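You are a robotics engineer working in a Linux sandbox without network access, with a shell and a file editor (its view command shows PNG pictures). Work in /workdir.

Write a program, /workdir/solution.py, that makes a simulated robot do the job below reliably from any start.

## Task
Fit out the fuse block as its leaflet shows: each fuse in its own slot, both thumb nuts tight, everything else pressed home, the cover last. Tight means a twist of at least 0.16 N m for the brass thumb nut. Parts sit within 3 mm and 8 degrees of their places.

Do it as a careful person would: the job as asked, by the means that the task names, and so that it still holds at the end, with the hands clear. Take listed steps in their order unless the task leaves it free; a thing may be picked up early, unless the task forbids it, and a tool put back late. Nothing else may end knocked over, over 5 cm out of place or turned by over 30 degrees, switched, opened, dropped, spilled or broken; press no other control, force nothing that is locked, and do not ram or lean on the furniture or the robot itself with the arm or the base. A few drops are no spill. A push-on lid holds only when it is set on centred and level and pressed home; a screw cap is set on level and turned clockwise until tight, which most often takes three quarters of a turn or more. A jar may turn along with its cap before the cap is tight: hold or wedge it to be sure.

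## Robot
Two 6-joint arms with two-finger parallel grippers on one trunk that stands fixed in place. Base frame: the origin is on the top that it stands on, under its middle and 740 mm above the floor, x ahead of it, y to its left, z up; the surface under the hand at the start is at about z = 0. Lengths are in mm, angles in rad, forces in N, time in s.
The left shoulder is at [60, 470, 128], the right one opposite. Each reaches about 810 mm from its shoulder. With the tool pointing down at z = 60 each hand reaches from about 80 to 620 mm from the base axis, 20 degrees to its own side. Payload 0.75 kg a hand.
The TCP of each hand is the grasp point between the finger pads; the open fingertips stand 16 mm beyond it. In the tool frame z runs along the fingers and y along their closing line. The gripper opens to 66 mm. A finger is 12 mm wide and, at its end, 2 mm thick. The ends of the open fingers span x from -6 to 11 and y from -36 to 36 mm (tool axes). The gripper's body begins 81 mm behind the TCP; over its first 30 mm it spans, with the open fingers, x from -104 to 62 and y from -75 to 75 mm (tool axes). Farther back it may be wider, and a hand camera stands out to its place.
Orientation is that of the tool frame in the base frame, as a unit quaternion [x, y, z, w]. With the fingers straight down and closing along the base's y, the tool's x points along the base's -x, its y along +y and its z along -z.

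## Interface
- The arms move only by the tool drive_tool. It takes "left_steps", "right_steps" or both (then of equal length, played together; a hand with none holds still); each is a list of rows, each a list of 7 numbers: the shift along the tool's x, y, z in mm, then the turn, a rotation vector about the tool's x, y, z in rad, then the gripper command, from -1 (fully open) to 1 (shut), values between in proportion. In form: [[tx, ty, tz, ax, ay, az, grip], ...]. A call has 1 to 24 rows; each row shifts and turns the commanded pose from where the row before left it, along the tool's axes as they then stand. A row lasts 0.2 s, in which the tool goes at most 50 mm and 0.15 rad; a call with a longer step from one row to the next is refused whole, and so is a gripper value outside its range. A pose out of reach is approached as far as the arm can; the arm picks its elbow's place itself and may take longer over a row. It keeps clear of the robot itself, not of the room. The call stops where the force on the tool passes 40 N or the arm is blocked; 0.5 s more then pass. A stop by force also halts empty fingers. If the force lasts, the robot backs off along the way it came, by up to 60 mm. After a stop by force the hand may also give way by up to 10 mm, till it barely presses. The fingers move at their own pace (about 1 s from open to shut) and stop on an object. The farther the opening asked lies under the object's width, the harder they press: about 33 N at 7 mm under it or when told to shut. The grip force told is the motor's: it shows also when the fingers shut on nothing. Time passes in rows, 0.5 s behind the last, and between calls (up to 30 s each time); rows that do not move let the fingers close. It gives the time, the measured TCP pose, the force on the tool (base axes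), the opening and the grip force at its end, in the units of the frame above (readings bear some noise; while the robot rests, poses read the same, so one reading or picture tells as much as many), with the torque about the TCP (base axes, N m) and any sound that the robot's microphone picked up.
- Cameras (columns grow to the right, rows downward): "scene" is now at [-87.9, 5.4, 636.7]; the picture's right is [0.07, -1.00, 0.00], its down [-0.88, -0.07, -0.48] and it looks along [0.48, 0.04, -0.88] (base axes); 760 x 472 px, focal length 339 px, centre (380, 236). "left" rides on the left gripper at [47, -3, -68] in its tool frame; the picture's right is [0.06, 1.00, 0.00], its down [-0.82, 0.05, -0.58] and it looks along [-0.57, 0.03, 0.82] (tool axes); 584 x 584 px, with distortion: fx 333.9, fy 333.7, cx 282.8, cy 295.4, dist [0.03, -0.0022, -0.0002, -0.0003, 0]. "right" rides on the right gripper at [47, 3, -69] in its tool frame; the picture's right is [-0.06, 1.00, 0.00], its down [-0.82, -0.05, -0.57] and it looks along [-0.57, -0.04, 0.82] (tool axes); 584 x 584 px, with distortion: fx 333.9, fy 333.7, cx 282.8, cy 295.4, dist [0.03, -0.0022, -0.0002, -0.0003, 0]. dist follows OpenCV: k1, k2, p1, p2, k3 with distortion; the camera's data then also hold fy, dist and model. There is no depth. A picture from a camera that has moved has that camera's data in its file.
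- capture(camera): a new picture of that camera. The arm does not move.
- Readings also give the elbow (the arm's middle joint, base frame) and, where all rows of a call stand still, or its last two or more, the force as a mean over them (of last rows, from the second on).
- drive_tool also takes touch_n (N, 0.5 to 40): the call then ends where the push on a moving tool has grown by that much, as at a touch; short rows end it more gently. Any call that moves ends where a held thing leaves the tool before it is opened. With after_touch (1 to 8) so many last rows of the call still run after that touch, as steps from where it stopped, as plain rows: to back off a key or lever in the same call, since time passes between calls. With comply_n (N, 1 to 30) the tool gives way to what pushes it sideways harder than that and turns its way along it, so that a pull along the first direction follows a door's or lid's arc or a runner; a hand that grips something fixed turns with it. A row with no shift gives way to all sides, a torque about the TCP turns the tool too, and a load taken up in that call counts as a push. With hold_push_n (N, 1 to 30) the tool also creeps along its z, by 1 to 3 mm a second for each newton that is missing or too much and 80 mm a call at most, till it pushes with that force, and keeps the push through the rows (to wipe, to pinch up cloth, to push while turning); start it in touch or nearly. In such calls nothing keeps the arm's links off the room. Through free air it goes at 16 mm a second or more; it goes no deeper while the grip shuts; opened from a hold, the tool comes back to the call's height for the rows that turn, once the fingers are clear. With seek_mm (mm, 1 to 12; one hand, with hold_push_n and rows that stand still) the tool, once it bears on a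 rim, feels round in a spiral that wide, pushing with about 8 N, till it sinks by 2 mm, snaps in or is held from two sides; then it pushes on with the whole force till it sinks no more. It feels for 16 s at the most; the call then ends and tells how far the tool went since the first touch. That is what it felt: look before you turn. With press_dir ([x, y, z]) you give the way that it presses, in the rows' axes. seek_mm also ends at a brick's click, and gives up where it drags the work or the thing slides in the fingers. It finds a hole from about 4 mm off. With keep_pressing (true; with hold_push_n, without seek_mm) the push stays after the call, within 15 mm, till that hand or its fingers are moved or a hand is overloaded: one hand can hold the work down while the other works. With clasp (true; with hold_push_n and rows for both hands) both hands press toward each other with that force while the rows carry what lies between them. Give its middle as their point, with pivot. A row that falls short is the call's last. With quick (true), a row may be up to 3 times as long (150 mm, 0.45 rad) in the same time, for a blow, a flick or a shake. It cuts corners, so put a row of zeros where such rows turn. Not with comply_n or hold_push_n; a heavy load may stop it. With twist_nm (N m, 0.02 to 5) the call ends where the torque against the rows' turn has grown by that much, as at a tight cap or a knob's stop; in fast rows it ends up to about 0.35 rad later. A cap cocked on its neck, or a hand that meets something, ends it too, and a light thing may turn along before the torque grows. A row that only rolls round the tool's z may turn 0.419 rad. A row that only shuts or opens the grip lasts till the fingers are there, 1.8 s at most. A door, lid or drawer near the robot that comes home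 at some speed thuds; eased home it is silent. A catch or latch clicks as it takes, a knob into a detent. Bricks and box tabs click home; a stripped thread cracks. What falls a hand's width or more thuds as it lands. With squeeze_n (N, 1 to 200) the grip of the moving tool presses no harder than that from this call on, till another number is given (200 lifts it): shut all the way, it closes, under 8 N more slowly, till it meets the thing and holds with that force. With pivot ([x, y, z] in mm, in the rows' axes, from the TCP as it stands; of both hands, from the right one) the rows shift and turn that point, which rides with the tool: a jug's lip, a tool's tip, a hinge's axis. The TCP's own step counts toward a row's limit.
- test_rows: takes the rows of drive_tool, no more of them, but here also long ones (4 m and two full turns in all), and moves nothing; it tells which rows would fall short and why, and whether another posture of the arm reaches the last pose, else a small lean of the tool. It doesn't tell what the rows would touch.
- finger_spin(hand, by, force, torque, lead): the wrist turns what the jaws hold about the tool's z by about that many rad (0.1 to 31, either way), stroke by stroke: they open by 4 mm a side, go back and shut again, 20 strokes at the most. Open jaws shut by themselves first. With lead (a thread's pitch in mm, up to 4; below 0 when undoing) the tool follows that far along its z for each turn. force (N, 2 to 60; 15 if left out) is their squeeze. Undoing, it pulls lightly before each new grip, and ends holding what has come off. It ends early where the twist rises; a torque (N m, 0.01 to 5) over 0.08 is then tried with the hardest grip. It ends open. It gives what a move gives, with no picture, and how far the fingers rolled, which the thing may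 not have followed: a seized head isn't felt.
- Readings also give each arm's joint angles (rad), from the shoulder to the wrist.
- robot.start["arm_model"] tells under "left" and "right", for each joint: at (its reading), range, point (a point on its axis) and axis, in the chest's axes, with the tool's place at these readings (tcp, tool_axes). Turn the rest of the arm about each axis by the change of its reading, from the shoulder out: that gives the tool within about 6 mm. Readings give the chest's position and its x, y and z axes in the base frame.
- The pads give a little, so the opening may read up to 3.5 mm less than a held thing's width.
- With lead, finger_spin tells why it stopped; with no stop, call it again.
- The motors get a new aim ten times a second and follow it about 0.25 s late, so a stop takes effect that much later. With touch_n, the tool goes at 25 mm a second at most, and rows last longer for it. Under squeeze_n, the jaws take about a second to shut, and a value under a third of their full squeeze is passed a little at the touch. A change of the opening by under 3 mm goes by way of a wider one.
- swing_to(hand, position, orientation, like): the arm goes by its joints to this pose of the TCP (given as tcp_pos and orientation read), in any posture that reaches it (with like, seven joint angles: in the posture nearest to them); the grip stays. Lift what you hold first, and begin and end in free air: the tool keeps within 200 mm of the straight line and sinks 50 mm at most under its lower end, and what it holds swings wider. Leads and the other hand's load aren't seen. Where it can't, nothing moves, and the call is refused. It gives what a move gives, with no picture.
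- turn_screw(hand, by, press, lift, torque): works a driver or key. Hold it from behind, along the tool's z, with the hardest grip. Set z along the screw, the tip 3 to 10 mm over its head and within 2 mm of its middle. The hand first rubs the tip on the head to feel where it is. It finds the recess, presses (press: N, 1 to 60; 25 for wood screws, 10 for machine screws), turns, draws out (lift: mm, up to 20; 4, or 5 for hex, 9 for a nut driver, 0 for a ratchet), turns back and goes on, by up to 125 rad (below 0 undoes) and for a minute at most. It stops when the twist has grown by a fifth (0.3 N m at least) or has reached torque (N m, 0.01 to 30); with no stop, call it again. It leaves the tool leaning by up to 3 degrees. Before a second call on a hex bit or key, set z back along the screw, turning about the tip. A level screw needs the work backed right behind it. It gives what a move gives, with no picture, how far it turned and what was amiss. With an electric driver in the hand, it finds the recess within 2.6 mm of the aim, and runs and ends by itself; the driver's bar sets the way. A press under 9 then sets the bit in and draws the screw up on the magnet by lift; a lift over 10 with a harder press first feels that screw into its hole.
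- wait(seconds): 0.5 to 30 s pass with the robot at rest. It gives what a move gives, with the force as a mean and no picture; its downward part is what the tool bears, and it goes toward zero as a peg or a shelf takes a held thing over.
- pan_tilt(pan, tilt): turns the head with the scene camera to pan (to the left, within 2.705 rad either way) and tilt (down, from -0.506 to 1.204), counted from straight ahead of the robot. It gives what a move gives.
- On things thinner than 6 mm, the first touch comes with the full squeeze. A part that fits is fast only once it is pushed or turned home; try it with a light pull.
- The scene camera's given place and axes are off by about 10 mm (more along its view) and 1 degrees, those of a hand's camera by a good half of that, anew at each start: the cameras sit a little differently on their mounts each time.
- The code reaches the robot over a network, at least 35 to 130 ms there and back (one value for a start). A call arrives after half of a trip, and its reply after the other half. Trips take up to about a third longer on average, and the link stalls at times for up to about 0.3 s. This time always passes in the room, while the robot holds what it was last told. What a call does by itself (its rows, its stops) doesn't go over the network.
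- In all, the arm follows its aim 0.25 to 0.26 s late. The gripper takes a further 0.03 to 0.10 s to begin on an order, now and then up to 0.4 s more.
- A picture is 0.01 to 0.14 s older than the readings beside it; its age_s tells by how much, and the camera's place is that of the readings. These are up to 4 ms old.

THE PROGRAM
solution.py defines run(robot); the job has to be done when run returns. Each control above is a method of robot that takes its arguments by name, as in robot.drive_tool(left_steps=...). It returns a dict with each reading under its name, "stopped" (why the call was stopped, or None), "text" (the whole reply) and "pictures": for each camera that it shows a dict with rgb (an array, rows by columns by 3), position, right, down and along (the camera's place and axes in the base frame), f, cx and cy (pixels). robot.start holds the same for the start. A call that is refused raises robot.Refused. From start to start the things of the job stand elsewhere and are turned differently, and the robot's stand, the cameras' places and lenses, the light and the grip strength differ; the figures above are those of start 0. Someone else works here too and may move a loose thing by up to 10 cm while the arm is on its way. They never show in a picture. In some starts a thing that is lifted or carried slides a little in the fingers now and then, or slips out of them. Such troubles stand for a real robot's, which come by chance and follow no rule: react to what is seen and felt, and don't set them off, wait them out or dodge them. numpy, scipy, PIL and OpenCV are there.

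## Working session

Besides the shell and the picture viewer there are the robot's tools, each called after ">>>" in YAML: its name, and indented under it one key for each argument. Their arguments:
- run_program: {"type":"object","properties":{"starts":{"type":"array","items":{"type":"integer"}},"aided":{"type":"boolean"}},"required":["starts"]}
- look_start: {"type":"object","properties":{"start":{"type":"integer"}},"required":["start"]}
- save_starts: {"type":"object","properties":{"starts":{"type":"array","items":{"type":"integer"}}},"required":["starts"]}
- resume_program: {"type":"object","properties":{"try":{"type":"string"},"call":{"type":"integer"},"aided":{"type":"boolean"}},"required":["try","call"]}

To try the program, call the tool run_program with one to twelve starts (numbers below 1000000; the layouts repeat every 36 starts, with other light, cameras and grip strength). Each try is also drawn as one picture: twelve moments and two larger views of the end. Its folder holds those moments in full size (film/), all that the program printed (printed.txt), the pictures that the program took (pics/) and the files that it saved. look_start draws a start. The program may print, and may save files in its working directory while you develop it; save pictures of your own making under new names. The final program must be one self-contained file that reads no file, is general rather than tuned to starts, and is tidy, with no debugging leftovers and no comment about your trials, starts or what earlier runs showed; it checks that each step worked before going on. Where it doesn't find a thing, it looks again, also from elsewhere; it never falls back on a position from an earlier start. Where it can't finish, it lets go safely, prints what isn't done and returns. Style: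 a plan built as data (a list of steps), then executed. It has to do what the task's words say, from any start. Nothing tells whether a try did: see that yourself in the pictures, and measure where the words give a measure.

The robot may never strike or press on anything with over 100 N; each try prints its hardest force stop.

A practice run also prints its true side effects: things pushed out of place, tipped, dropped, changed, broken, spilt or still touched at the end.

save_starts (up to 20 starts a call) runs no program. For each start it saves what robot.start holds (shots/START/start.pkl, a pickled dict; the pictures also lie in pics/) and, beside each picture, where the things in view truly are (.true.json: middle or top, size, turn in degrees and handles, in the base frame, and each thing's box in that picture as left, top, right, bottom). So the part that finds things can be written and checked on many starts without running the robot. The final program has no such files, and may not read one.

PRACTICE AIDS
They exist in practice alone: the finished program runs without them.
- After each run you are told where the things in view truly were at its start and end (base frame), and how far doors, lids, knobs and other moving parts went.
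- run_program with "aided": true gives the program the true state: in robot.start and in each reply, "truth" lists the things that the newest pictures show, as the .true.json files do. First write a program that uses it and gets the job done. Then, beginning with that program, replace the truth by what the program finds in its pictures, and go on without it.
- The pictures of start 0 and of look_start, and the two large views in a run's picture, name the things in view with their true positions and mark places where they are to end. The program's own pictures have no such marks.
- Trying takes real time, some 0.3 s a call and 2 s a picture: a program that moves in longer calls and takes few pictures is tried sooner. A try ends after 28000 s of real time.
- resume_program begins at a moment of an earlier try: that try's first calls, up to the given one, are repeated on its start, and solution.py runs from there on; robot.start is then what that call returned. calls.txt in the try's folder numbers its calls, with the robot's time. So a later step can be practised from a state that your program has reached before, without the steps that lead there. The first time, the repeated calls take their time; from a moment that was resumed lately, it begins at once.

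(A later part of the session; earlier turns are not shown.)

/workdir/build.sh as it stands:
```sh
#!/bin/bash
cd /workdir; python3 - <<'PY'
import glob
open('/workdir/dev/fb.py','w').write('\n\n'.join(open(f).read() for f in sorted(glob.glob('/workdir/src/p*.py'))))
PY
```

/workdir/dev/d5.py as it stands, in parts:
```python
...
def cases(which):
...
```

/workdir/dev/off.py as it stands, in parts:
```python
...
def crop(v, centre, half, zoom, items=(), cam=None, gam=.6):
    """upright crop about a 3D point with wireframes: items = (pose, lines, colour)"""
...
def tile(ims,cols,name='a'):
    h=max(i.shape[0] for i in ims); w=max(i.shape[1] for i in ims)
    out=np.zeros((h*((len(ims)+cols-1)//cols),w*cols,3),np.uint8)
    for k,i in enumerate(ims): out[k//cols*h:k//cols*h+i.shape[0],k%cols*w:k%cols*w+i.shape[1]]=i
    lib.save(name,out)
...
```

```bash
cd /workdir; cat dev/d1.py dev/d5.py dev/d6.py dev/layouts.py; cat /tmp/bash_jobs.1000/6aab65caabd7/stdout | tail -40
```

```text
from off import *
import time, sys
KIND={'clear cover':COVER,'main fuse strip':STRIP,'brass thumb nut':NUT,'red stud boot':BOOT,'black relay':RELAY,'silver flasher can':FLASHER,**{k.name:k for k in FUSES}}
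if __name__=='__main__':
 for s,V,B,arms,idx,T in dataset():
    t0=time.time()
    vs=[V[c] for c,k,t in idx if k=='survey']
    tr={}
    for t in T: tr.setdefault(t['name'],[]).append(np.array(t['centre']))
    def rep(name,c,n=1):
        o=name.split()[0 if name.endswith('fuse') else -1][:6]+':'
        ts=tr.get(name,[]); k=0
        for sc,p in c:
            d=min([norm(p[:2,3]-t[:2]) for t in ts],default=999)
            o+=f' {sc:.2f}'+('*' if d<16 else '')
            k+=d<16
            if k>=len(ts) and d>=16: break
        return o+(' MISS' if k<len(ts) else '')
    B=shift(z=-2)@B
    th=robot_things()+block_things(B)
    ch=Chart(vs,Relief(th),(-60,-640),(700,640)); X=ch.points
    lf=ch.peaks('paper',(12,LEAFLET_WIDTH,6),(X[...,0]>B[0,3]+90)&(X[...,0]<600),np.arange(-6,7,1.5)*DEG,2)
    rs=ch.peaks('wood',REST_SIZE,1,count=1)[0]
    print(s,'leaflet',np.round([l[0] for l in lf],2),lf[0][1][:2,3]-tr['leaflet'][0][:2],round(heading(lf[0][1])/DEG),'rest',round(rs[0],2),rs[1][:2,3]-tr['fuse rest'][0][:2])
    th+=leaflet_things(lf[0][1]@shift(-10))+[cuboid(*REST_SIZE,rs[1])]
    ch=Chart(vs,Relief(th),(-60,-640),(700,640))
    ok=(ch.points[...,2]<15)&(np.minimum(*[norm(ch.points[...,:2]-[60,y]) for y in (-470,470)])<700)
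    print('  ',' | '.join(rep(n,ch.peaks(k.paint,k.patch,ok,np.arange(12)*PI/12 if k is COVER else (0,))) for n,k in KIND.items()),round(time.time()-t0))
from d1 import *
import fb
def cases(which):
  for s,V,B,arms,idx,T in dataset():
    for a in arms.values(): a.chain.shoulder=a.chain.shoulder+[0,0,2]; a.mount=a.mount.copy()
    B=shift(z=2)@B
    ground=Relief(robot_things()+block_things(B)); screens=[box(108,190,-32,0,at=B)]
    for t in T:
        if t['name'] not in KIND: continue
        odd=t['name'].endswith('fuse') and (abs(t['centre'][2]-3)>0.6 or t['tilt']!=90)
        if which=='odd' and not odd: continue
        vs=[V[c] for c,kk,u in idx if kk=='close' and u==t]
        if len(vs)==2: yield s,t,vs,ground,screens
        if which!='odd':
          for v in vs: v.paints.clear(); v.__dict__.pop('hsv',0); v.__dict__.pop('tones',0)
if __name__=='__main__':
  C=[]
  for s,t,vs,ground,screens in cases('odd'):
    k=KIND[t['name']]; c=np.array(t['centre'][:2]); ch=Chart(vs,ground,c-100,c+100)
    pt=ch.peaks(k.paint,k.patch,ch.points[...,2]<15)[0][1][:3,3]
    if 'white' in t['name']:
        ref,m=fit(k.shape,vs,[shift(c[0]+dx,c[1]+dy,8)@turn(z=(t['yaw']+90)*DEG) for dx in range(-8,9,2) for dy in range(-6,7,2)],[2,2,1,.1,.1,.1],screens=screens)
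    else: ref=recognise(k,vs,pt,ground,screens)[1][0]
    C.append((s,k,vs,pt,ground,screens,ref))
  for fb.BW,fb.BASE in ((.5,.25),(.5,.35),(.5,.45),(.3,.35),(.7,.42)):
    o=[]
    for s,k,vs,pt,ground,screens,ref in C:
        r=''
        for fb.SEED in (1,2):
            p,m=recognise(k,vs,pt,ground,screens)[1]
            ok=p[:3,2]@ref[:3,2]>0.95 and abs(p[:3,0]@ref[:3,0])>0.95 and norm(apply(p,k.middle)-apply(ref,k.middle))<2
            body=abs(p[:3,0]@ref[:3,0])>0.95 and norm(apply(p,k.middle)-apply(ref,k.middle))<3
            r+='+' if ok else 'b' if body else '-'
        o.append(f'{s}:{r}{m:.2f}')
    print(fb.BW,fb.BASE,*o,flush=True)
from d5 import *
import collections
half=int(sys.argv[1]); n=0
R=collections.defaultdict(list)
RIV={'red fuse':[BOOT],'red stud boot':[FUSES[0]],'yellow fuse':[NUT],'orange fuse':[NUT],'brass thumb nut':[FUSES[1]],'black relay':[FLASHER,FUSES[5]],'silver flasher can':[RELAY,FUSES[5]],'white fuse':[FLASHER,RELAY],'main fuse strip':[FUSES[2]],'clear cover':[RELAY]}
for s,t,vs,ground,screens in cases('all'):
    if (int(s)>15)!=half: continue
    if t['name'].endswith('fuse') and (abs(t['centre'][2]-3)>0.6 or t['tilt']!=90): continue
    c=np.array(t['centre'][:2]); ch=Chart(vs,ground,c-60,c+60)
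    for k in [KIND[t['name']]]+RIV.get(t['name'],[]):
        pk=[(sc,p) for sc,p in ch.peaks(k.paint,k.patch,ch.points[...,2]<15,np.arange(12)*PI/12 if k is COVER else (0,)) if norm(p[:2,3]-c)<20]
        key=(k.name,t['name'])
        if not pk: R[key].append('none'); continue
        t0=time.time()
        (p1,m1),(p2,m2)=recognise(k,vs,pk[0][1][:3,3],ground,screens)
        R[key].append('%.2f/%.2f/%.2f%s'%(pk[0][0],m1,m2,'' if abs(p1[:3,2]@p2[:3,2]-1)<.05 else '!')+('z%.0f'%(apply(p1,k.corners)[:,2].min()) if k is KIND[t['name']] else ''))
for k,v in sorted(R.items()): print(k,*v)
import json, numpy as np
def things(k):
    th={}
    for c in ('scene','left','right'):
        for t in json.load(open(f'/workdir/shots/{k%36}/pics/000_{c}.true.json'))['things']:
            th[(t['name'],tuple(t['centre']))]=t
    return list(th.values())
('red fuse', 'red stud boot') 0.87/0.31/0.42 0.86/0.31/0.44! 0.87/0.32/0.43 0.87/0.32/0.44! 0.87/0.32/0.44! 0.87/0.35/0.45! 0.87/0.31/0.42 0.87/0.30/0.42!
('relay', 'black relay') 0.68/0.41/0.51z-1 0.69/0.44/0.52z2 0.68/0.44/0.52z0 0.41/0.36/0.50z2 0.77/0.48/0.54z3 0.61/0.44/0.57!z0 0.78/0.34/0.56!z2 none
('relay', 'clear cover') 0.43/0.23/0.30 none 0.09/0.22/0.24! 0.44/0.26/0.35
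('relay', 'silver flasher can') 0.57/0.23/0.28! 0.37/0.20/0.27! 0.76/0.19/0.26! 0.72/0.17/0.24!
('relay', 'white fuse') 0.29/0.16/0.24! 0.31/0.16/0.22 0.30/0.14/0.25
('stud boot', 'red fuse') 0.78/0.40/0.63! 0.82/0.40/0.63! 0.85/0.41/0.68!
('stud boot', 'red stud boot') 0.87/0.75/0.84!z2 0.87/0.75/0.84!z2 0.87/0.78/0.80z2 0.82/0.77/0.81z0 0.86/0.75/0.82!z1 0.87/0.73/0.86!z1 0.87/0.74/0.78z1 0.87/0.72/0.87!z1
('thumb nut', 'brass thumb nut') 0.85/0.69/0.70z4 0.83/0.58/0.65z3 0.73/0.62/0.65z3 0.75/0.63/0.66z2 0.78/0.65/0.69z2 0.86/0.66/0.71z2 0.85/0.60/0.68z3 0.85/0.59/0.65z3
('thumb nut', 'orange fuse') none none none
('thumb nut', 'yellow fuse') 0.52/0.26/0.46! 0.52/0.28/0.49!
('white fuse', 'black relay') 0.09/0.31/0.40! 0.07/0.29/0.38! 0.07/0.30/0.41! 0.09/0.34/0.38! 0.11/0.30/0.40! none 0.08/0.32/0.38! none
('white fuse', 'silver flasher can') 0.19/0.15/0.23! 0.24/0.20/0.29! 0.07/0.19/0.26! 0.08/0.20/0.26!
('white fuse', 'white fuse') 0.65/0.60/0.66z-1 0.77/0.66/0.68z2 0.81/0.49/0.57z-1
('yellow fuse', 'brass thumb nut') 0.58/0.37/0.41! 0.48/0.33/0.40! 0.45/0.36/0.38! 0.52/0.36/0.43! 0.52/0.36/0.40! 0.47/0.34/0.41! 0.48/0.31/0.41 0.49/0.32/0.41
('yellow fuse', 'yellow fuse') 0.86/0.68/0.71z0 0.85/0.68/0.72!z0
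('blue fuse', 'blue fuse') 0.85/0.53/0.58z-0 0.84/0.53/0.57z-1 0.85/0.55/0.60z-0 0.85/0.55/0.62z-1 0.85/0.58/0.59z0
('cover', 'clear cover') 0.81/0.67/0.67z0 0.83/0.71/0.73z0 0.83/0.67/0.70z-1 0.85/0.73/0.74z1 0.82/0.72/0.71z-2 0.78/0.64/0.62z-2
('flasher', 'black relay') 0.14/0.43/0.47! 0.17/0.44/0.47! 0.18/0.43/0.46 none 0.29/0.41/0.46! 0.14/0.39/0.44 0.22/0.43/0.46 0.24/0.42/0.46 0.30/0.42/0.45 0.18/0.37/0.47! 0.47/0.47/0.49! 0.18/0.42/0.48!
('flasher', 'silver flasher can') 0.81/0.41/0.44z1 0.82/0.35/0.42z2 0.86/0.35/0.41!z2 0.81/0.36/0.40!z2 0.83/0.37/0.43z2 0.73/0.37/0.41z2
('flasher', 'white fuse') 0.23/0.17/0.22 0.22/0.16/0.19! 0.18/0.19/0.21! 0.18/0.19/0.24! 0.20/0.31/0.42!
('green fuse', 'green fuse') 0.85/0.67/0.69z-1 0.85/0.58/0.62z0 0.86/0.53/0.62z-0 0.84/0.67/0.72!z-0 0.80/0.62/0.66z1
('main fuse strip', 'main fuse strip') 0.79/0.59/0.62z-1 0.83/0.57/0.61z-1 0.83/0.56/0.57z-0 0.81/0.56/0.59z-1 0.83/0.63/0.65z1 0.83/0.52/0.54z-2
('orange fuse', 'main fuse strip') 0.29/0.25/0.34! 0.34/0.23/0.28! 0.27/0.29/0.33 0.22/0.24/0.32! 0.35/0.28/0.30 0.39/0.26/0.32!
('orange fuse', 'orange fuse') 0.86/0.62/0.68z1 0.85/0.70/0.73z1 0.82/0.66/0.65z1 0.84/0.67/0.74z-1 0.86/0.70/0.74z1
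('red fuse', 'red fuse') 0.86/0.73/0.75z0 0.84/0.74/0.76z1 0.86/0.69/0.70z0
('red fuse', 'red stud boot') 0.87/0.31/0.43! 0.87/0.32/0.44! 0.87/0.31/0.46 0.86/0.32/0.43! 0.87/0.35/0.45 0.87/0.34/0.46! 0.87/0.32/0.42! 0.87/0.31/0.42 0.86/0.32/0.43! 0.87/0.35/0.47! 0.87/0.34/0.43! 0.86/0.31/0.43!
('relay', 'black relay') 0.78/0.42/0.63z4 0.76/0.37/0.68!z2 0.75/0.36/0.74z4 none 0.69/0.33/0.61z-1 0.66/0.37/0.68z3 0.76/0.39/0.59z5 0.68/0.43/0.51z-1 0.68/0.35/0.46!z3 0.76/0.42/0.68z2 0.71/0.45/0.60z2 0.77/0.49/0.51z4
('relay', 'clear cover') none none 0.07/0.19/0.28! none 0.10/0.22/0.27! none
('relay', 'silver flasher can') 0.77/0.25/0.29! 0.76/0.23/0.27! 0.72/0.18/0.26! 0.72/0.20/0.25! 0.76/0.21/0.26! 0.59/0.23/0.28
('relay', 'white fuse') 0.33/0.14/0.26 0.30/0.15/0.20! 0.29/0.14/0.15 0.28/0.14/0.22! 0.24/0.32/0.36!
('stud boot', 'red fuse') 0.80/0.40/0.67! 0.81/0.39/0.62! 0.79/0.46/0.64!
('stud boot', 'red stud boot') 0.86/0.76/0.89!z0 0.86/0.78/0.86!z2 0.87/0.71/0.74z1 0.85/0.74/0.77z2 0.86/0.80/0.85!z1 0.85/0.80/0.87!z1 0.87/0.73/0.83!z2 0.87/0.77/0.84!z2 0.86/0.74/0.77z2 0.85/0.79/0.82z2 0.87/0.65/0.80!z1 0.84/0.76/0.79z1
('thumb nut', 'brass thumb nut') 0.81/0.65/0.71z3 0.82/0.65/0.70z4 0.85/0.62/0.65z3 0.74/0.58/0.62z3 0.83/0.62/0.66z3 0.85/0.62/0.67z4 0.86/0.65/0.69z4 0.84/0.69/0.75z3 0.84/0.57/0.68z3 0.83/0.63/0.69z3 0.81/0.56/0.62z2 0.81/0.54/0.62z2
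('thumb nut', 'orange fuse') none none none none none
('thumb nut', 'yellow fuse') 0.54/0.29/0.42! 0.51/0.25/0.42! 0.53/0.28/0.45! 0.54/0.29/0.40! 0.52/0.28/0.43!
('white fuse', 'black relay') 0.07/0.34/0.41! 0.05/0.32/0.40! 0.12/0.32/0.39! none 0.08/0.28/0.37! none 0.05/0.32/0.35! none none 0.09/0.29/0.38! 0.15/0.31/0.41! none
('white fuse', 'silver flasher can') 0.23/0.17/0.25 0.39/0.21/0.24! 0.13/0.22/0.25! none 0.11/0.19/0.28 0.43/0.18/0.22!
('white fuse', 'white fuse') 0.81/0.61/0.64z1 0.82/0.57/0.62z1 0.83/0.56/0.60z0 0.82/0.59/0.61z1 0.81/0.58/0.65z1
('yellow fuse', 'brass thumb nut') 0.43/0.35/0.40 0.39/0.35/0.40! 0.42/0.29/0.37! 0.55/0.34/0.42! 0.49/0.34/0.41! 0.47/0.32/0.40! 0.45/0.32/0.42 0.56/0.35/0.43! 0.48/0.32/0.41! 0.48/0.33/0.41! 0.44/0.31/0.36! 0.47/0.31/0.37
('yellow fuse', 'yellow fuse') 0.86/0.69/0.75z1 0.85/0.65/0.69z1 0.83/0.70/0.71z1 0.85/0.69/0.70z1 0.85/0.73/0.78z1
```

View /workdir/start0/pics/000_scene.png

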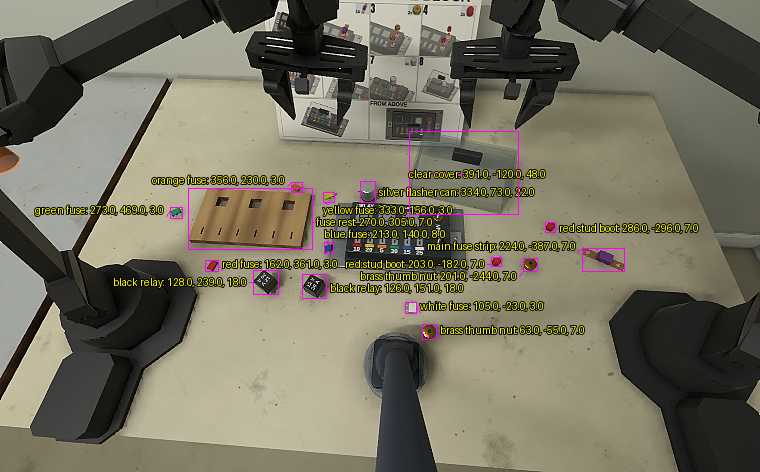

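```bash
cd /workdir; ls runs | tr '\n' ' '; for r in 023 024; do echo "=== $r"; cat runs/${r}_start0/solution.py; cut -c1-260 runs/${r}_start0/out.txt | head -40; done
```

```text
002_start1 004_start0 005_start0 005_start1 005_start2 006_start0 006_start1 006_start2 006_start3 007_start0 007_start3 008_start1 009_start1 010_start0 011_start0 012_start4 013_start0 013_start13 013_start14 013_start17 013_start18 013_start21 013_start24 013_start30 013_start34 013_start7 014_start0 015_start0 016_start0 017_start0 018_start0 019_start0 020_start0 021_start0 022_start0 023_start0 024_start0 === 023
import sys; sys.path.insert(0, '/workdir/dev')
from ex import *
def run(robot):
    rb, L, R, cal = cached(robot,'018_start0'); a=L; B=cal.block
    solids=fixtures(B)
    for colour,c,slot in (('green',(268,469,3),3),('orange',(350,230,3),2),('yellow',(327,156,3),1)):
        sh=fuse_shape(colour); a.set_opening(66)
        p=flat_fit(sh,two_views(a,c,solids),c)
        yaw=best_yaw(a,p[:3,3]+[0,0,15],heading(p)/DEG+90,180)
        T=O(np.r_[p[:2,3],17.0],yaw)@shift(-3.2)
        grab(a,T,32)
        held=inv(a.pose())@p; held[1,3]=0
        stage=B@shift(22,47,3)@turn(z=PI)@turn(x=PI/2)
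        if (stage[:3,2])[1]<0: stage=B@shift(22,47,3)@turn(x=PI/2)
        opts=[s for s in (stage,stage@turn(z=PI)) if (s@inv(held))[2,2]<-0.9]
        stage=opts[0]
        carry(a,stage,held,25); down(a,stage,held,4); down(a,stage,held,-1,10,False); pstate(a,'laid',held,stage)
        release(a,32,40)
        v=a.look(); block_here(v,cal)
        p=flat_fit(sh,[v],stage[:3,3],43)
        if p[2,1]<0: p=p@turn(z=PI)
        # fuse frame: y up, z toward head (+y of block). tool z down and toward blades, tool x down and toward head
        s=np.sqrt(.5); G=np.eye(4); G[:3,2]=[0,-s,-s]; G[:3,0]=[0,-s,s]; G[:3,1]=np.cross(G[:3,2],G[:3,0])
        G=shift(0,-3+0.6,3)@G@shift(-8.3,0,-17)
        T=p@G; P('q',a.solve(T))
        a.swing(a.solve(shift(z=40)@T)); a.settle(shift(z=12)@T,0.7); a.look()
        a.ease(a.solve(shift(z=-2)@T,a.q),10,learn=False); state(a,'down',T); a.look()
        a.set_opening(0); a.drive([],2); state(a,'shut',T)
        held=inv(a.pose())@p; held[1,3]=0
        a.ease(a.solve(shift(z=40)@T,a.q),60,learn=False)
        in_hand(a,sh,held,[0,.5,.5,0,0,0])
        place=[B@shift(FUSE_X,FUSE_YS[slot],6)@turn(z=k) for k in (0,PI)]
        place=[s for s in place if (s@inv(held))[1,2]<0][0]
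        P('q',a.solve(place@inv(held)))
        jump(a,shift(z=35)@place@inv(held),3); pstate(a,'rolled',held,place); P(a.q,a.lag*1000)
        _,v=in_hand(a,sh,held,[0,.5,.5,0,0,0]); block_here(v,cal)
        down(a,place,held,12); pstate(a,'hover',held,place); a.look()
        down(a,place,held,6,10,False); pstate(a,'on',held,place)
        d=(a.pose()[:3,:3].T@[0,0,-1]).tolist()
        a.drive([],2,hold_push_n=20,seek_mm=3,press_dir=d); pstate(a,'seek',held,place)
        in_hand(a,sh,held,[0,.5,.5,.05,0,0])
        if not a.reply['stopped']: a.swing(a.q)
        pstate(a,'sync',held,place)
        a.set_opening(30); a.drive([],1); a.ease(a.solve(shift(z=50)@a.pose(),a.q),60,learn=False); a.look()
        jump(a,shift(z=100)@a.pose()); jump(a,O([300,200,200]))
flat [267.4  472.87   2.02] 128.32762042880572 0.5548446651797997
over 20.4 p [ 0.48  0.03 24.81] r [ 0.06 -0.23  0.24] F [0.7 0.5 1.1] op 32.0 0.1 []
down 23.6 p [ 0.94  0.09 -0.15] r [-0.02  0.15  0.16] F [0.1 0.5 0.7] op 32.0 0.2 []
shut 25.8 p [ 0.15 -0.05 -0.91] r [-0.02  0.    0.08] F [0.8 0.3 6.7] op 18.0 33.0 []
laid 21 36.7 p [-0.46  0.15 -0.76] r [ 0.07  0.04 -0.03] F [0.1 0.3 0.4] op 18.0 []
block here [0.03 0.45 0.25] [-0.58 -0.08  0.02]
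flat [258.78  52.8   43.44] -179.360772839187 0.6307991458041082
q [ 0.92  0.2   2.15  1.36  0.41 -1.74]
down 53.4 p [-0.78 -0.32 -0.31] r [-0.49  0.13  0.27] F [-0.8  0.2  8.2] op 31.5 0.1 []
shut 55.8 p [ 1.66  0.81 -0.53] r [-0.14  0.12  0.62] F [-0.1  0.9  4.5] op 18.1 33.2 []
in hand 38 [1.18 0.01 0.47] [ 0. -0. -0.] 0.28
q [1.09 0.22 2.12 1.4  0.3  1.49]
rolled 40 63.8 p [ 0.81  0.98 40.03] r [-0.77 -0.35  0.23] F [0.2 0.3 1.4] op 18.1 []
[1.08 0.13 2.1  1.13 0.34 1.78] [  1.66  -3.13 -14.94  -9.72   6.09  18.38]
in hand 41 [-0.25 -0.01  1.19] [ 0. -0.  0.] 0.5
block here [-0.78 -0.24 -0.09] [-0.34  0.29 -0.11]
hover 42 66.8 p [-0.48  1.66 12.18] r [-0.04  0.18  0.23] F [ 0.3 -0.1 -0.4] op 18.1 []
on 44 68.5 p [ 0.45 -0.11  7.42] r [-0.27  0.16  0.38] F [-1.6  6.   3.6] op 18.1 []
seek 45 74.7 p [-0.36 -2.29  0.43] r [-3.51  0.09  0.14] F [ 1.7 -4.6  0.9] op 18.1 ['the left tool went since the first touch: [-1.0, -0.6, -7.2]', 'heard: snap', 'stopped in row 2 (left hand): it sank and bears again, or is held from two sides; the commanded
in hand 46 [-0.44 -0.   -0.03] [  0.1  -11.22  -0.07] 0.5
sync 46 74.7 p [-0.36 -2.29  0.43] r [-3.51  0.09  0.14] F [ 1.7 -4.6  0.9] op 18.1 ['the left tool went since the first touch: [-1.0, -0.6, -7.2]', 'heard: snap', 'stopped in row 2 (left hand): it sank and bears again, or is held from two sides; the commanded
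flat [345.62 232.01   2.14] -119.4275612934964 0.5916891537393995
over 104.6 p [-0.13  0.21 25.15] r [ 0.05  0.12 -0.01] F [-0.8  1.5  0.6] op 32.0 0.1 []
down 108.6 p [ 0.37 -0.57  1.26] r [-0.01  0.1  -0.07] F [ 0.  -0.2  1.2] op 32.0 0.0 []
shut 110.8 p [ 0.47 -0.83  0.51] r [-0.3  -0.21  0.01] F [-0.2 -0.7  2.7] op 17.8 32.7 []
laid 75 120.7 p [ 0.01 -0.03 -0.85] r [ 0.05 -0.03 -0.1 ] F [-1.2  0.3  4.8] op 17.8 []
block here [ 0.33 -0.19 -0.02] [-0.06  0.17  0.04]
flat [258.49  53.16  43.  ] -179.27120173962882 0.6895667926196496
q [ 0.92  0.2   2.15  1.37  0.4  -1.74]
down 136.1 p [-0.46  0.06  0.05] r [-0.27 -0.3  -0.17] F [-0.8  1.2  2.8] op 32.0 0.5 []
shut 138.2 p [-3.76 -0.66  0.04] r [-0.16 -0.19 -0.82] F [-2.  -0.2  5.4] op 17.7 33.3 []
in hand 93 [-0.6   0.01 -0.08] [-0.  0. -0.] 0.36
q [1.06 0.17 2.21 1.5  0.3  1.35]
rolled 95 146.2 p [ 3.84 -2.43 33.53] r [-0.02 -0.67 -0.23] F [ 1.4 -1.2 -0.6] op 17.7 []
[1.06 0.09 2.16 1.18 0.33 1.67] [  4.81 -26.49  -0.86  -9.21   1.22  20.12]
in hand 96 [-0.7   0.02  1.27] [-0. -0.  0.] 0.55
block here [-0.42 -0.22  0.16] [-0.31  0.36 -0.1 ]
hover 97 148.8 p [ 0.23 -0.25 11.09] r [ 0.17 -0.25 -0.38] F [-0.8  0.7 -0.9] op 17.7 []
on 99 150.7 p [ 1.92 -0.98  7.81] r [-0.07 -0.64 -0.06] F [0.  0.2 0.9] op 17.7 []
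seek 100 158.3 p [-0.39 -1.44  0.46] r [-4.04 -0.48 -0.17] F [-0.7  2.5  4.3] op 17.7 ['the left tool went since the first touch: [-2.6, 2.0, -7.9]', 'heard: snap', 'stopped in row 2 (left hand): it sank and bears again, or is held from two sides; the commande
=== 024
import sys; sys.path.insert(0, '/workdir/dev')
from ex import *
def run(robot):
    rb, L, R, cal = cached(robot,'018_start0'); a=L; B=cal.block
    solids=fixtures(B)+[box(197,117,0,95,at=shift(385,-120)@turn(z=78*DEG))]
    sh,p=locate(a,dict(name='flasher',centre=(329,73,22),yaw=0),solids)
    T=O(np.r_[p[:2,3],38.0],0)@shift(-3.2)
    grab(a,T,46)
    held=inv(a.pose())@p; held[1,3]=0
    jump(a,shift(z=200)@a.pose()); in_hand(a,sh,held,[1,1,0,0,0,0])
    T=upright((300,100,270),-110*DEG,-60*DEG); jump(a,T,3)
    tip=apply(a.pose()@held,[0,0,5])
    for el,daz,up in ((20,0,25),(5,0,25),(10,20,25)):
        a2=(70+daz)*DEG; d=np.array([np.cos(a2)*np.cos(el*DEG),np.sin(a2)*np.cos(el*DEG),np.sin(el*DEG)])
        W=upright((0,0,0),a2,-(el+55-up)*DEG); W=shift(*(tip-d*120-(W@R.mount)[:3,3]))@W
        jump(R,W,3); R.look(); P('watch',rb.n)
    pickle.dump((held,a.pose()),open('held.pkl','wb'))
    park(R)
    jump(a,O([300,300,260]))
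    a=R
    sh,p=locate(a,dict(name='cover',centre=(385,-120,48),yaw=78),solids)
    yaw=best_yaw(a,p[:3,3]+[0,0,90],heading(p)/DEG,180)
    T=O(np.r_[p[:2,3],91.0],yaw)@shift(-3.2)
    grab(a,T,34)
    held=inv(a.pose())@p; held[1,3]=0
    a.ease(a.solve(shift(z=110)@T,a.q),60,learn=False); state(a,'up',T)
    in_hand(a,sh,held,[1,1,1,.02,.02,.02])
    opts=[B@shift(0,0,-26)@turn(z=k*PI/2) for k in (1,-1)]
    opts=[(a.solve(s@inv(held)),s) for s in opts]; P([o[0] for o in opts])
    place=min([o for o in opts if o[0] is not None],key=lambda o:abs(o[0][5]))[1]
    jump(a,shift(z=100)@place@inv(held),3); a.swing(a.solve(shift(z=80)@place@inv(held),a.q)); pstate(a,'over',held,place)
    held2,v=in_hand(a,sh,held,[1,1,1,.02,.02,.02]); block_here(v,cal)
    down(a,place,held,40); pstate(a,'40',held,place)
    held2,v=in_hand(a,sh,held,[1,1,1,.02,.02,.02]); block_here(v,cal)
    down(a,place,held,30,10); pstate(a,'30',held,place)
    down(a,place,held,20,10,False); pstate(a,'20',held,place); a.look()
    down(a,place,held,10,10,False); pstate(a,'10',held,place)
    down(a,place,held,0,10,False); pstate(a,'0',held,place); a.look()
    a.press(10); pstate(a,'p10',held,place)
    a.press(20); pstate(a,'p20',held,place)
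    a.press(30); pstate(a,'p30',held,place); a.look()
    release(a,34,60); a.look()
located flasher [326.34  72.36  -1.14] 0.0 0.41180582392130893
over 20.7 p [-0.2  -0.62 26.36] r [-0.04 -0.06  0.03] F [ 1.7 -3.4 -0.3] op 46.0 0.0 []
down 23.7 p [-0.47  0.34 -1.18] r [0.19 0.02 0.09] F [-2.1  2.2 -0.2] op 46.0 0.1 []
shut 25.7 p [ 0.58 -0.06 -0.89] r [ 0.19 -0.06 -0.09] F [-1.7  1.7 -0.5] op 27.9 32.8 []
in hand 17 [-0.87  0.22  0.  ] [-0. -0. -0.] 0.47
watch 20
watch 22
watch 24
located cover [ 383.54 -118.19   -0.38] 78.24562094651736 0.7127819113315033
over 64.9 p [ 0.77 -0.17 25.11] r [ 0.06 -0.23  0.04] F [-1.  -1.6 -1. ] op 33.8 0.0 []
down 68.9 p [ 0.56  0.07 -0.46] r [-0.04 -0.11  0.08] F [-0.5 -1.4  0.2] op 33.8 0.1 []
shut 71.2 p [-0.37 -0.68 -1.54] r [-0.38  0.26  0.08] F [-2.2 -1.7  0.8] op 13.2 32.9 []
up 74.0 p [  1.12   1.02 109.3 ] r [-0.28  0.15  0.02] F [ 0.6  0.7 -1.5] op 13.2 33.0 []
in hand 42 [ 0.67  1.05 -0.35] [-0.71  0.48 -0.32] 0.67
[array([ 1.2 ,  0.58,  1.13,  0.01,  1.42, -0.4 ]), array([1.2 , 0.55, 1.18, 0.01, 1.38, 2.74])]
over 44 77.3 p [ 1.43 -0.78 79.41] r [-0.07  0.02  0.14] F [ 0.8  3.8 -0.3] op 13.2 []
in hand 45 [ 0.79 -1.42 -0.46] [ 0.86  0.54 -0.08] 0.55
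block here [0.24 0.38 0.17] [-0.12 -0.08  0.15]
40 46 81.1 p [-1.06  0.12 39.8 ] r [-0.04  0.19  0.1 ] F [ 1.4  3.7 -0.9] op 13.2 []
in hand 47 [ 0.84 -0.89 -0.51] [ 0.55  0.57 -0.18] 0.56
block here [0.18 0.14 0.03] [ 0.03 -0.32  0.09]
30 48 83.3 p [-0.7   0.15 29.07] r [-0.03  0.02  0.11] F [ 0.8  0.5 -0.1] op 13.2 []
20 49 85.3 p [ 0.31 -0.25 21.33] r [-0.04  0.1   0.13] F [-0.8 -0.8  1.4] op 13.2 []
10 51 87.6 p [-0.15  0.11 11.82] r [0.   0.07 0.03] F [ 1.3  0.8 -0.8] op 13.2 []
0 52 89.8 p [-0.02  0.04  0.89] r [-0.06  0.02  0.02] F [-0.2  0.2  0.8] op 13.2 []
p10 54 91.0 p [-0.12  0.04  0.7 ] r [-0.12  0.08  0.14] F [-0.5 -1.9  8.6] op 13.2 []
p20 55 92.0 p [-1.1   0.57 -0.73] r [0.08 0.42 0.13] F [-1.2 -2.  18.8] op 13.2 ['heard: snap']
p30 56 93.0 p [-1.01  0.37 -0.82] r [-0.03  0.44  0.15] F [ 0.3  2.1 32.1] op 13.2 []
```

```bash
cd /workdir; for r in 020 021; do echo "=== $r"; cat runs/${r}_start0/solution.py; cut -c1-230 runs/${r}_start0/out.txt | tail -22; done
```

```text
=== 020
import sys; sys.path.insert(0, '/workdir/dev')
from ex import *
def run(robot):
    rb, L, R, cal = resumed(robot,'018_start0'); a=R; a.grip=1-58/66
    place=cal.block@shift(STUD_XS[0],STUD_Y,WASHER_TOP+1.6)
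    a.swing(a.solve(shift(z=45)@a.pose(),a.q))
    a.swing(a.solve(place@O([0,0,60],180+45)))
    a.settle(place@O([0,0,35],225),0.7); a.settle(place@O([0,0,23.5],225),0.7);pstate(a,'centre',np.eye(4),place); P(a.q)
    a.look()
    def roll(by,step=.4,rest=0,**o):
        n=int(np.ceil(abs(by)/step))
        r=rb.drive_tool(right_steps=[[0,0,0,0,0,by/n,a.grip]]*n+[[0]*6+[a.grip]]*rest,**o); aim=a.q+a.lag; aim[5]+=by*a.chain.sense; a.read(r); a.lag=aim-a.q
        if r['stopped']: a.lag=np.zeros(6)
        return r['stopped']
    def note(k): P(k,rb.n,round(a.reply['clock'],1),apply(inv(place),a.pose()[:3,3]),round(heading(a.pose()@DOWN)/DEG,1),a.opening,a.reply['right_finger_force'],a.reply['right_torque'],a.lag[5]*1000,tail(a)[1:])
    for k in range(12):
        a.set_opening(0,squeeze_n=8); h=a.q[5]
        s=roll(1.57,.2,twist_nm=0.1); note(k)
        if s: break
        a.set_opening(29); roll(-1.57)
    a.look()
    for sq in (8,15,25,200):
        a.set_opening(29); a.settle(place@O([0,0,23.5],225),0.7)
        a.set_opening(0,squeeze_n=sq); note('shut %d'%sq)
        for k in range(8):
            roll(0.015 if k<6 else 0.1,rest=1); note(k)
        a.look()
4 47 387.1 [-0.14 -0.44 24.64] -138.5 22.4 12.0 [0.03, 0.02, 0.11] 16.91345208909345 []
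5 48 388.1 [-0.23 -0.44 24.64] -139.4 22.4 12.7 [0.02, 0.01, 0.12] 14.38801421828595 []
6 49 389.1 [-1.03 -1.15 24.66] -144.9 22.9 13.1 [0.03, 0.0, 0.1] 20.604159320676274 []
7 50 390.1 [-1.53 -1.29 24.77] -150.8 22.7 14.8 [-0.02, 0.01, 0.12] 15.474965356065518 []
shut 25 59 401.1 [-0.07 -0.47 21.96] -134.6 22.0 22.7 [0.03, -0.04, -0.03] 6.998576664558165 []
0 60 402.1 [-0.06 -0.47 21.96] -134.9 22.0 22.6 [0.06, -0.05, 0.11] 18.109862188443238 []
1 61 403.1 [-0.04 -0.47 21.96] -135.7 22.0 22.3 [0.05, -0.11, 0.14] 17.838314516363862 []
2 62 404.2 [-0.14 -0.47 21.96] -136.4 22.0 22.5 [0.04, -0.03, 0.18] 19.530213542927832 []
3 63 405.2 [-0.05 -0.46 21.96] -137.4 21.9 21.9 [0.11, 0.05, 0.2] 17.79546467137738 []
4 64 406.2 [-0.05 -0.37 21.96] -138.2 21.9 22.7 [0.13, 0.12, 0.17] 18.104626121151934 []
5 65 407.2 [-0.05 -0.37 21.96] -138.8 21.9 22.5 [0.11, 0.12, 0.18] 21.811322995432647 []
6 66 408.2 [ 0.06 -0.25 21.98] -144.5 21.9 22.3 [0.12, 0.06, 0.25] 22.25608804439183 []
7 67 409.2 [ 0.46 -0.03 21.97] -150.1 22.2 23.1 [-0.09, -0.05, 0.25] 26.762821196749442 []
shut 200 73 416.6 [ 0.33 -0.24 23.56] -134.6 22.5 32.9 [-0.02, -0.03, -0.05] 10.117802934085152 []
0 74 417.6 [ 0.24 -0.24 23.44] -134.8 22.5 33.4 [-0.09, -0.06, 0.16] 22.632535337240967 []
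1 75 418.6 [ 0.24 -0.26 23.46] -135.6 22.5 33.5 [0.04, 0.1, 0.16] 24.12683311935071 []
2 76 419.6 [ 0.24 -0.35 23.46] -136.6 22.5 33.2 [0.05, 0.0, 0.15] 21.216960622770564 []
3 77 420.6 [ 0.13 -0.33 23.47] -137.3 21.9 33.2 [0.03, 0.05, 0.14] 24.504111303509823 []
4 78 421.7 [ 0.03 -0.37 23.45] -138.3 21.8 32.8 [0.01, 0.03, 0.15] 20.65348404766132 []
5 79 422.7 [ 0.04 -0.46 23.45] -139.2 21.8 33.0 [-0.02, 0.02, 0.12] 21.374396867188672 []
6 80 423.7 [ 0.13 -0.34 23.46] -144.8 21.9 33.4 [-0.02, 0.08, 0.21] 22.75181753742439 []
7 81 424.7 [ 0.54 -0.04 23.44] -150.3 22.0 33.0 [-0.1, 0.04, 0.34] 27.09754189383551 []
=== 021
import sys; sys.path.insert(0, '/workdir/dev')
from ex import *
def run(robot):
    rb, L, R, cal = resumed(robot,'018_start0'); a=R; a.grip=1
    place=cal.block@shift(STUD_XS[0],STUD_Y,WASHER_TOP+1.6); solids=fixtures(cal.block)
    def roll(by,step=.4,rest=0,**o):
        n=int(np.ceil(abs(by)/step))
        r=rb.drive_tool(right_steps=[[0,0,0,0,0,by/n,a.grip]]*n+[[0]*6+[a.grip]]*rest,**o); aim=a.q+a.lag; aim[5]+=by*a.chain.sense; a.read(r); a.lag=aim-a.q
        if r['stopped']: a.lag=np.zeros(6)
        return r['stopped']
    def note(k): P(k,rb.n,round(a.reply['clock'],1),apply(inv(place),a.pose()[:3,3]),round(heading(a.pose()@DOWN)/DEG,1),a.opening,a.reply['right_torque'][2],round(a.lag[5]*1000),tail(a)[1:])
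    for k in range(12):
        roll(0.1,rest=1); note(k)
    a.set_opening(29); a.swing(a.solve(shift(z=45)@a.pose(),a.q))
    t=dict(name='red stud boot',centre=[203,-182,7],yaw=0)
    sh,p=locate(a,t,solids)
    grab(a,O(np.r_[p[:2,3],21],45)@shift(-3.2),40)
    held=inv(O([0,0,21])@shift(-3.2))
    place=cal.block@shift(STUD_XS[0],STUD_Y,WASHER_TOP+1.6+13)
    carry(a,place,held,35)
    held,v=in_hand(a,sh,held,[1.5,0,0.3,0,0.0,0]); block_here(v,cal)
    down(a,place,held,16); pstate(a,'hover',held,place); a.look()
    down(a,place,held,9,10,False); pstate(a,'on',held,place)
    down(a,place,held,5,10,False); pstate(a,'on',held,place)
    for f in (5,10,15,20,25):
        a.press(f); pstate(a,'press',held,place)
    a.look()
    release(a,30,40); a.look()
4 5 429.9 [ 5.   -0.2  23.32] -179.5 21.6 0.27 -6 []
5 6 430.9 [ 5.81 -0.93 23.24] 175.0 21.3 0.32 0 []
6 7 431.9 [ 5.92 -1.46 23.25] 169.8 21.2 0.47 7 []
7 8 432.9 [ 6.12 -1.97 23.34] 163.4 20.8 0.15 -1 []
8 9 434.0 [ 7.12 -3.15 23.28] 157.1 19.5 0.2 -9 []
9 10 435.0 [ 7.83 -4.27 23.38] 151.6 18.7 0.33 -5 []
10 11 436.0 [ 8.13 -5.38 23.29] 145.5 17.0 0.09 -9 []
11 12 437.0 [ 8.25 -6.75 23.12] 140.0 16.2 0.17 -2 []
located red stud boot [ 196.37 -182.39    0.29] 0.0 0.6661446704516928
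over 454.3 p [-0.63  0.19 25.55] r [ 0.29 -0.14  0.04] F [0.2 0.1 0.1] op 40.0 0.0 ['stops so far: 1, the hardest at 47 N']
down 458.4 p [-0.77 -0.55 -0.33] r [-0.21  0.37 -0.05] F [ 0.2  1.2 -1.3] op 40.0 0.1 ['stops so far: 1, the hardest at 47 N']
shut 460.6 p [-0.57 -0.56 -0.25] r [0.14 0.19 0.06] F [-0.4  1.6 -0.3] op 14.0 33.6 ['stops so far: 1, the hardest at 47 N']
in hand 31 [-0.08  0.    0.44] [0. 0. 0.] 0.4
block here [ 0.55 -0.05  0.07] [0.05 0.05 0.07]
hover 32 467.9 p [-1.52  0.78 15.78] r [ 0.12 -0.05  0.07] F [-0.3 -0.5 -0.6] op 14.0 ['stops so far: 1, the hardest at 47 N']
on 34 469.9 p [ 0.77 -0.78  9.7 ] r [ 0.09 -0.06 -0.15] F [-0.7  0.7  2.2] op 14.0 ['stops so far: 1, the hardest at 47 N']
on 35 471.4 p [-0.43 -0.05  4.51] r [-0.04  0.16  0.09] F [-0.2 -0.5  0.3] op 14.0 ['stops so far: 1, the hardest at 47 N']
press 36 472.4 p [-0.54 -0.79  2.16] r [-0.41  0.28  0.1 ] F [-0.7 -0.1  2.3] op 14.0 ['stops so far: 1, the hardest at 47 N']
press 37 473.4 p [-0.02 -0.03  1.05] r [-0.3   0.16  0.19] F [0.1 2.4 9.8] op 14.0 ['heard: snap', 'stops so far: 1, the hardest at 47 N']
press 38 474.4 p [-0.06 -0.08  0.96] r [-0.38  0.23  0.18] F [-0.4 -1.  16.4] op 14.0 ['stops so far: 1, the hardest at 47 N']
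press 39 475.4 p [-0.16 -0.08  0.86] r [-0.39  0.24  0.19] F [-0.2  0.3 22.4] op 14.0 ['stops so far: 1, the hardest at 47 N']
press 40 476.4 p [-0.1  -0.12  0.75] r [-0.47  0.14  0.21] F [-1.4 -0.9 23.9] op 14.0 ['stops so far: 1, the hardest at 47 N']
```

```bash
cd /workdir; ./build.sh; cd dev; cat > e1.py <<'E'
from d5 import *
ims=[]
for s,t,vs,ground,screens in cases('all'):
    if s!='0': break
    if any(w in t['name'] for w in ('relay','nut','flasher')):
        for v in vs: ims.append(crop(v,np.array(t['centre'])+[-4,0,0],75,2,gam=.6))
tile(ims,5,'a')
E
timeout 200 python3 e1.py; sed -n 1,30p ../runs/020_start0/out.txt | cut -c1-200
```

```text
centre 14 341.9 p [-0.84 -0.76 21.59] r [166.16  69.06  -0.27] F [0.3 2.6 0.3] op 29.0 ['stops so far: 1, the hardest at 47 N']
[ 1.09  0.41  1.55  0.01  1.17 -2.87]
0 17 346.7 [-1.15  0.86 21.45] 136.0 22.6 8.5 [-0.02, 0.01, 0.05] 14.18034083826214 []
1 21 354.5 [-2.36  1.53 21.84] 139.9 22.8 7.5 [0.04, -0.04, -0.11] 0.0 ['stopped in row 8 (right hand): the torque grew by the amount asked; the commanded pose is now the measured one']
shut 8 30 367.9 [ 0.56  0.37 25.2 ] -134.8 22.7 8.7 [-0.08, -0.02, 0.07] 10.600994458671575 []
0 31 368.9 [ 0.57  0.36 25.2 ] -134.9 22.7 7.8 [0.03, -0.07, 0.05] 24.240482856115797 []
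1 32 369.9 [ 0.87  0.57 25.39] -136.1 22.7 8.4 [-0.02, -0.02, 0.1] 18.061280832323057 []
2 33 370.9 [ 0.96  0.66 25.39] -136.9 22.6 8.9 [0.03, -0.01, 0.1] 19.44949366716875 []
3 34 371.9 [ 1.05  0.76 25.38] -137.6 22.6 8.3 [-0.1, -0.03, 0.12] 21.69648898957721 []
4 35 373.0 [ 1.15  0.87 25.38] -138.5 22.6 8.8 [-0.07, 0.04, 0.12] 22.04614306863606 []
5 36 374.0 [ 1.27  0.89 25.39] -139.3 22.7 8.9 [-0.07, -0.01, 0.08] 21.971733556059192 []
6 37 375.0 [ 2.25  1.48 25.37] -145.1 23.0 9.0 [-0.05, -0.01, 0.1] 20.14485538648003 []
7 38 376.0 [ 3.43  1.4  25.47] -150.9 22.4 7.1 [0.08, -0.05, 0.08] 20.87852166317683 []
shut 15 42 381.8 [-0.05 -0.36 24.65] -134.9 22.4 12.6 [-0.03, -0.01, 0.04] 6.225518677005493 []
0 43 382.8 [-0.06 -0.36 24.65] -135.2 22.4 12.8 [-0.05, 0.01, 0.15] 14.623135597818582 []
1 44 383.8 [-0.03 -0.34 24.66] -136.1 22.4 12.5 [-0.05, 0.0, 0.16] 14.443671494904997 []
2 45 384.8 [-0.06 -0.36 24.65] -136.7 22.4 12.4 [-0.01, 0.06, 0.12] 17.340674874669393 []
3 46 385.8 [-0.14 -0.36 24.64] -137.9 22.4 12.3 [0.01, 0.05, 0.16] 11.641318330320782 []
4 47 387.1 [-0.14 -0.44 24.64] -138.5 22.4 12.0 [0.03, 0.02, 0.11] 16.91345208909345 []
5 48 388.1 [-0.23 -0.44 24.64] -139.4 22.4 12.7 [0.02, 0.01, 0.12] 14.38801421828595 []
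6 49 389.1 [-1.03 -1.15 24.66] -144.9 22.9 13.1 [0.03, 0.0, 0.1] 20.604159320676274 []
7 50 390.1 [-1.53 -1.29 24.77] -150.8 22.7 14.8 [-0.02, 0.01, 0.12] 15.474965356065518 []
shut 25 59 401.1 [-0.07 -0.47 21.96] -134.6 22.0 22.7 [0.03, -0.04, -0.03] 6.998576664558165 []
0 60 402.1 [-0.06 -0.47 21.96] -134.9 22.0 22.6 [0.06, -0.05, 0.11] 18.109862188443238 []
1 61 403.1 [-0.04 -0.47 21.96] -135.7 22.0 22.3 [0.05, -0.11, 0.14] 17.838314516363862 []
2 62 404.2 [-0.14 -0.47 21.96] -136.4 22.0 22.5 [0.04, -0.03, 0.18] 19.530213542927832 []
3 63 405.2 [-0.05 -0.46 21.96] -137.4 21.9 21.9 [0.11, 0.05, 0.2] 17.79546467137738 []
4 64 406.2 [-0.05 -0.37 21.96] -138.2 21.9 22.7 [0.13, 0.12, 0.17] 18.104626121151934 []
5 65 407.2 [-0.05 -0.37 21.96] -138.8 21.9 22.5 [0.11, 0.12, 0.18] 21.811322995432647 []
6 66 408.2 [ 0.06 -0.25 21.98] -144.5 21.9 22.3 [0.12, 0.06, 0.25] 22.25608804439183 []
```

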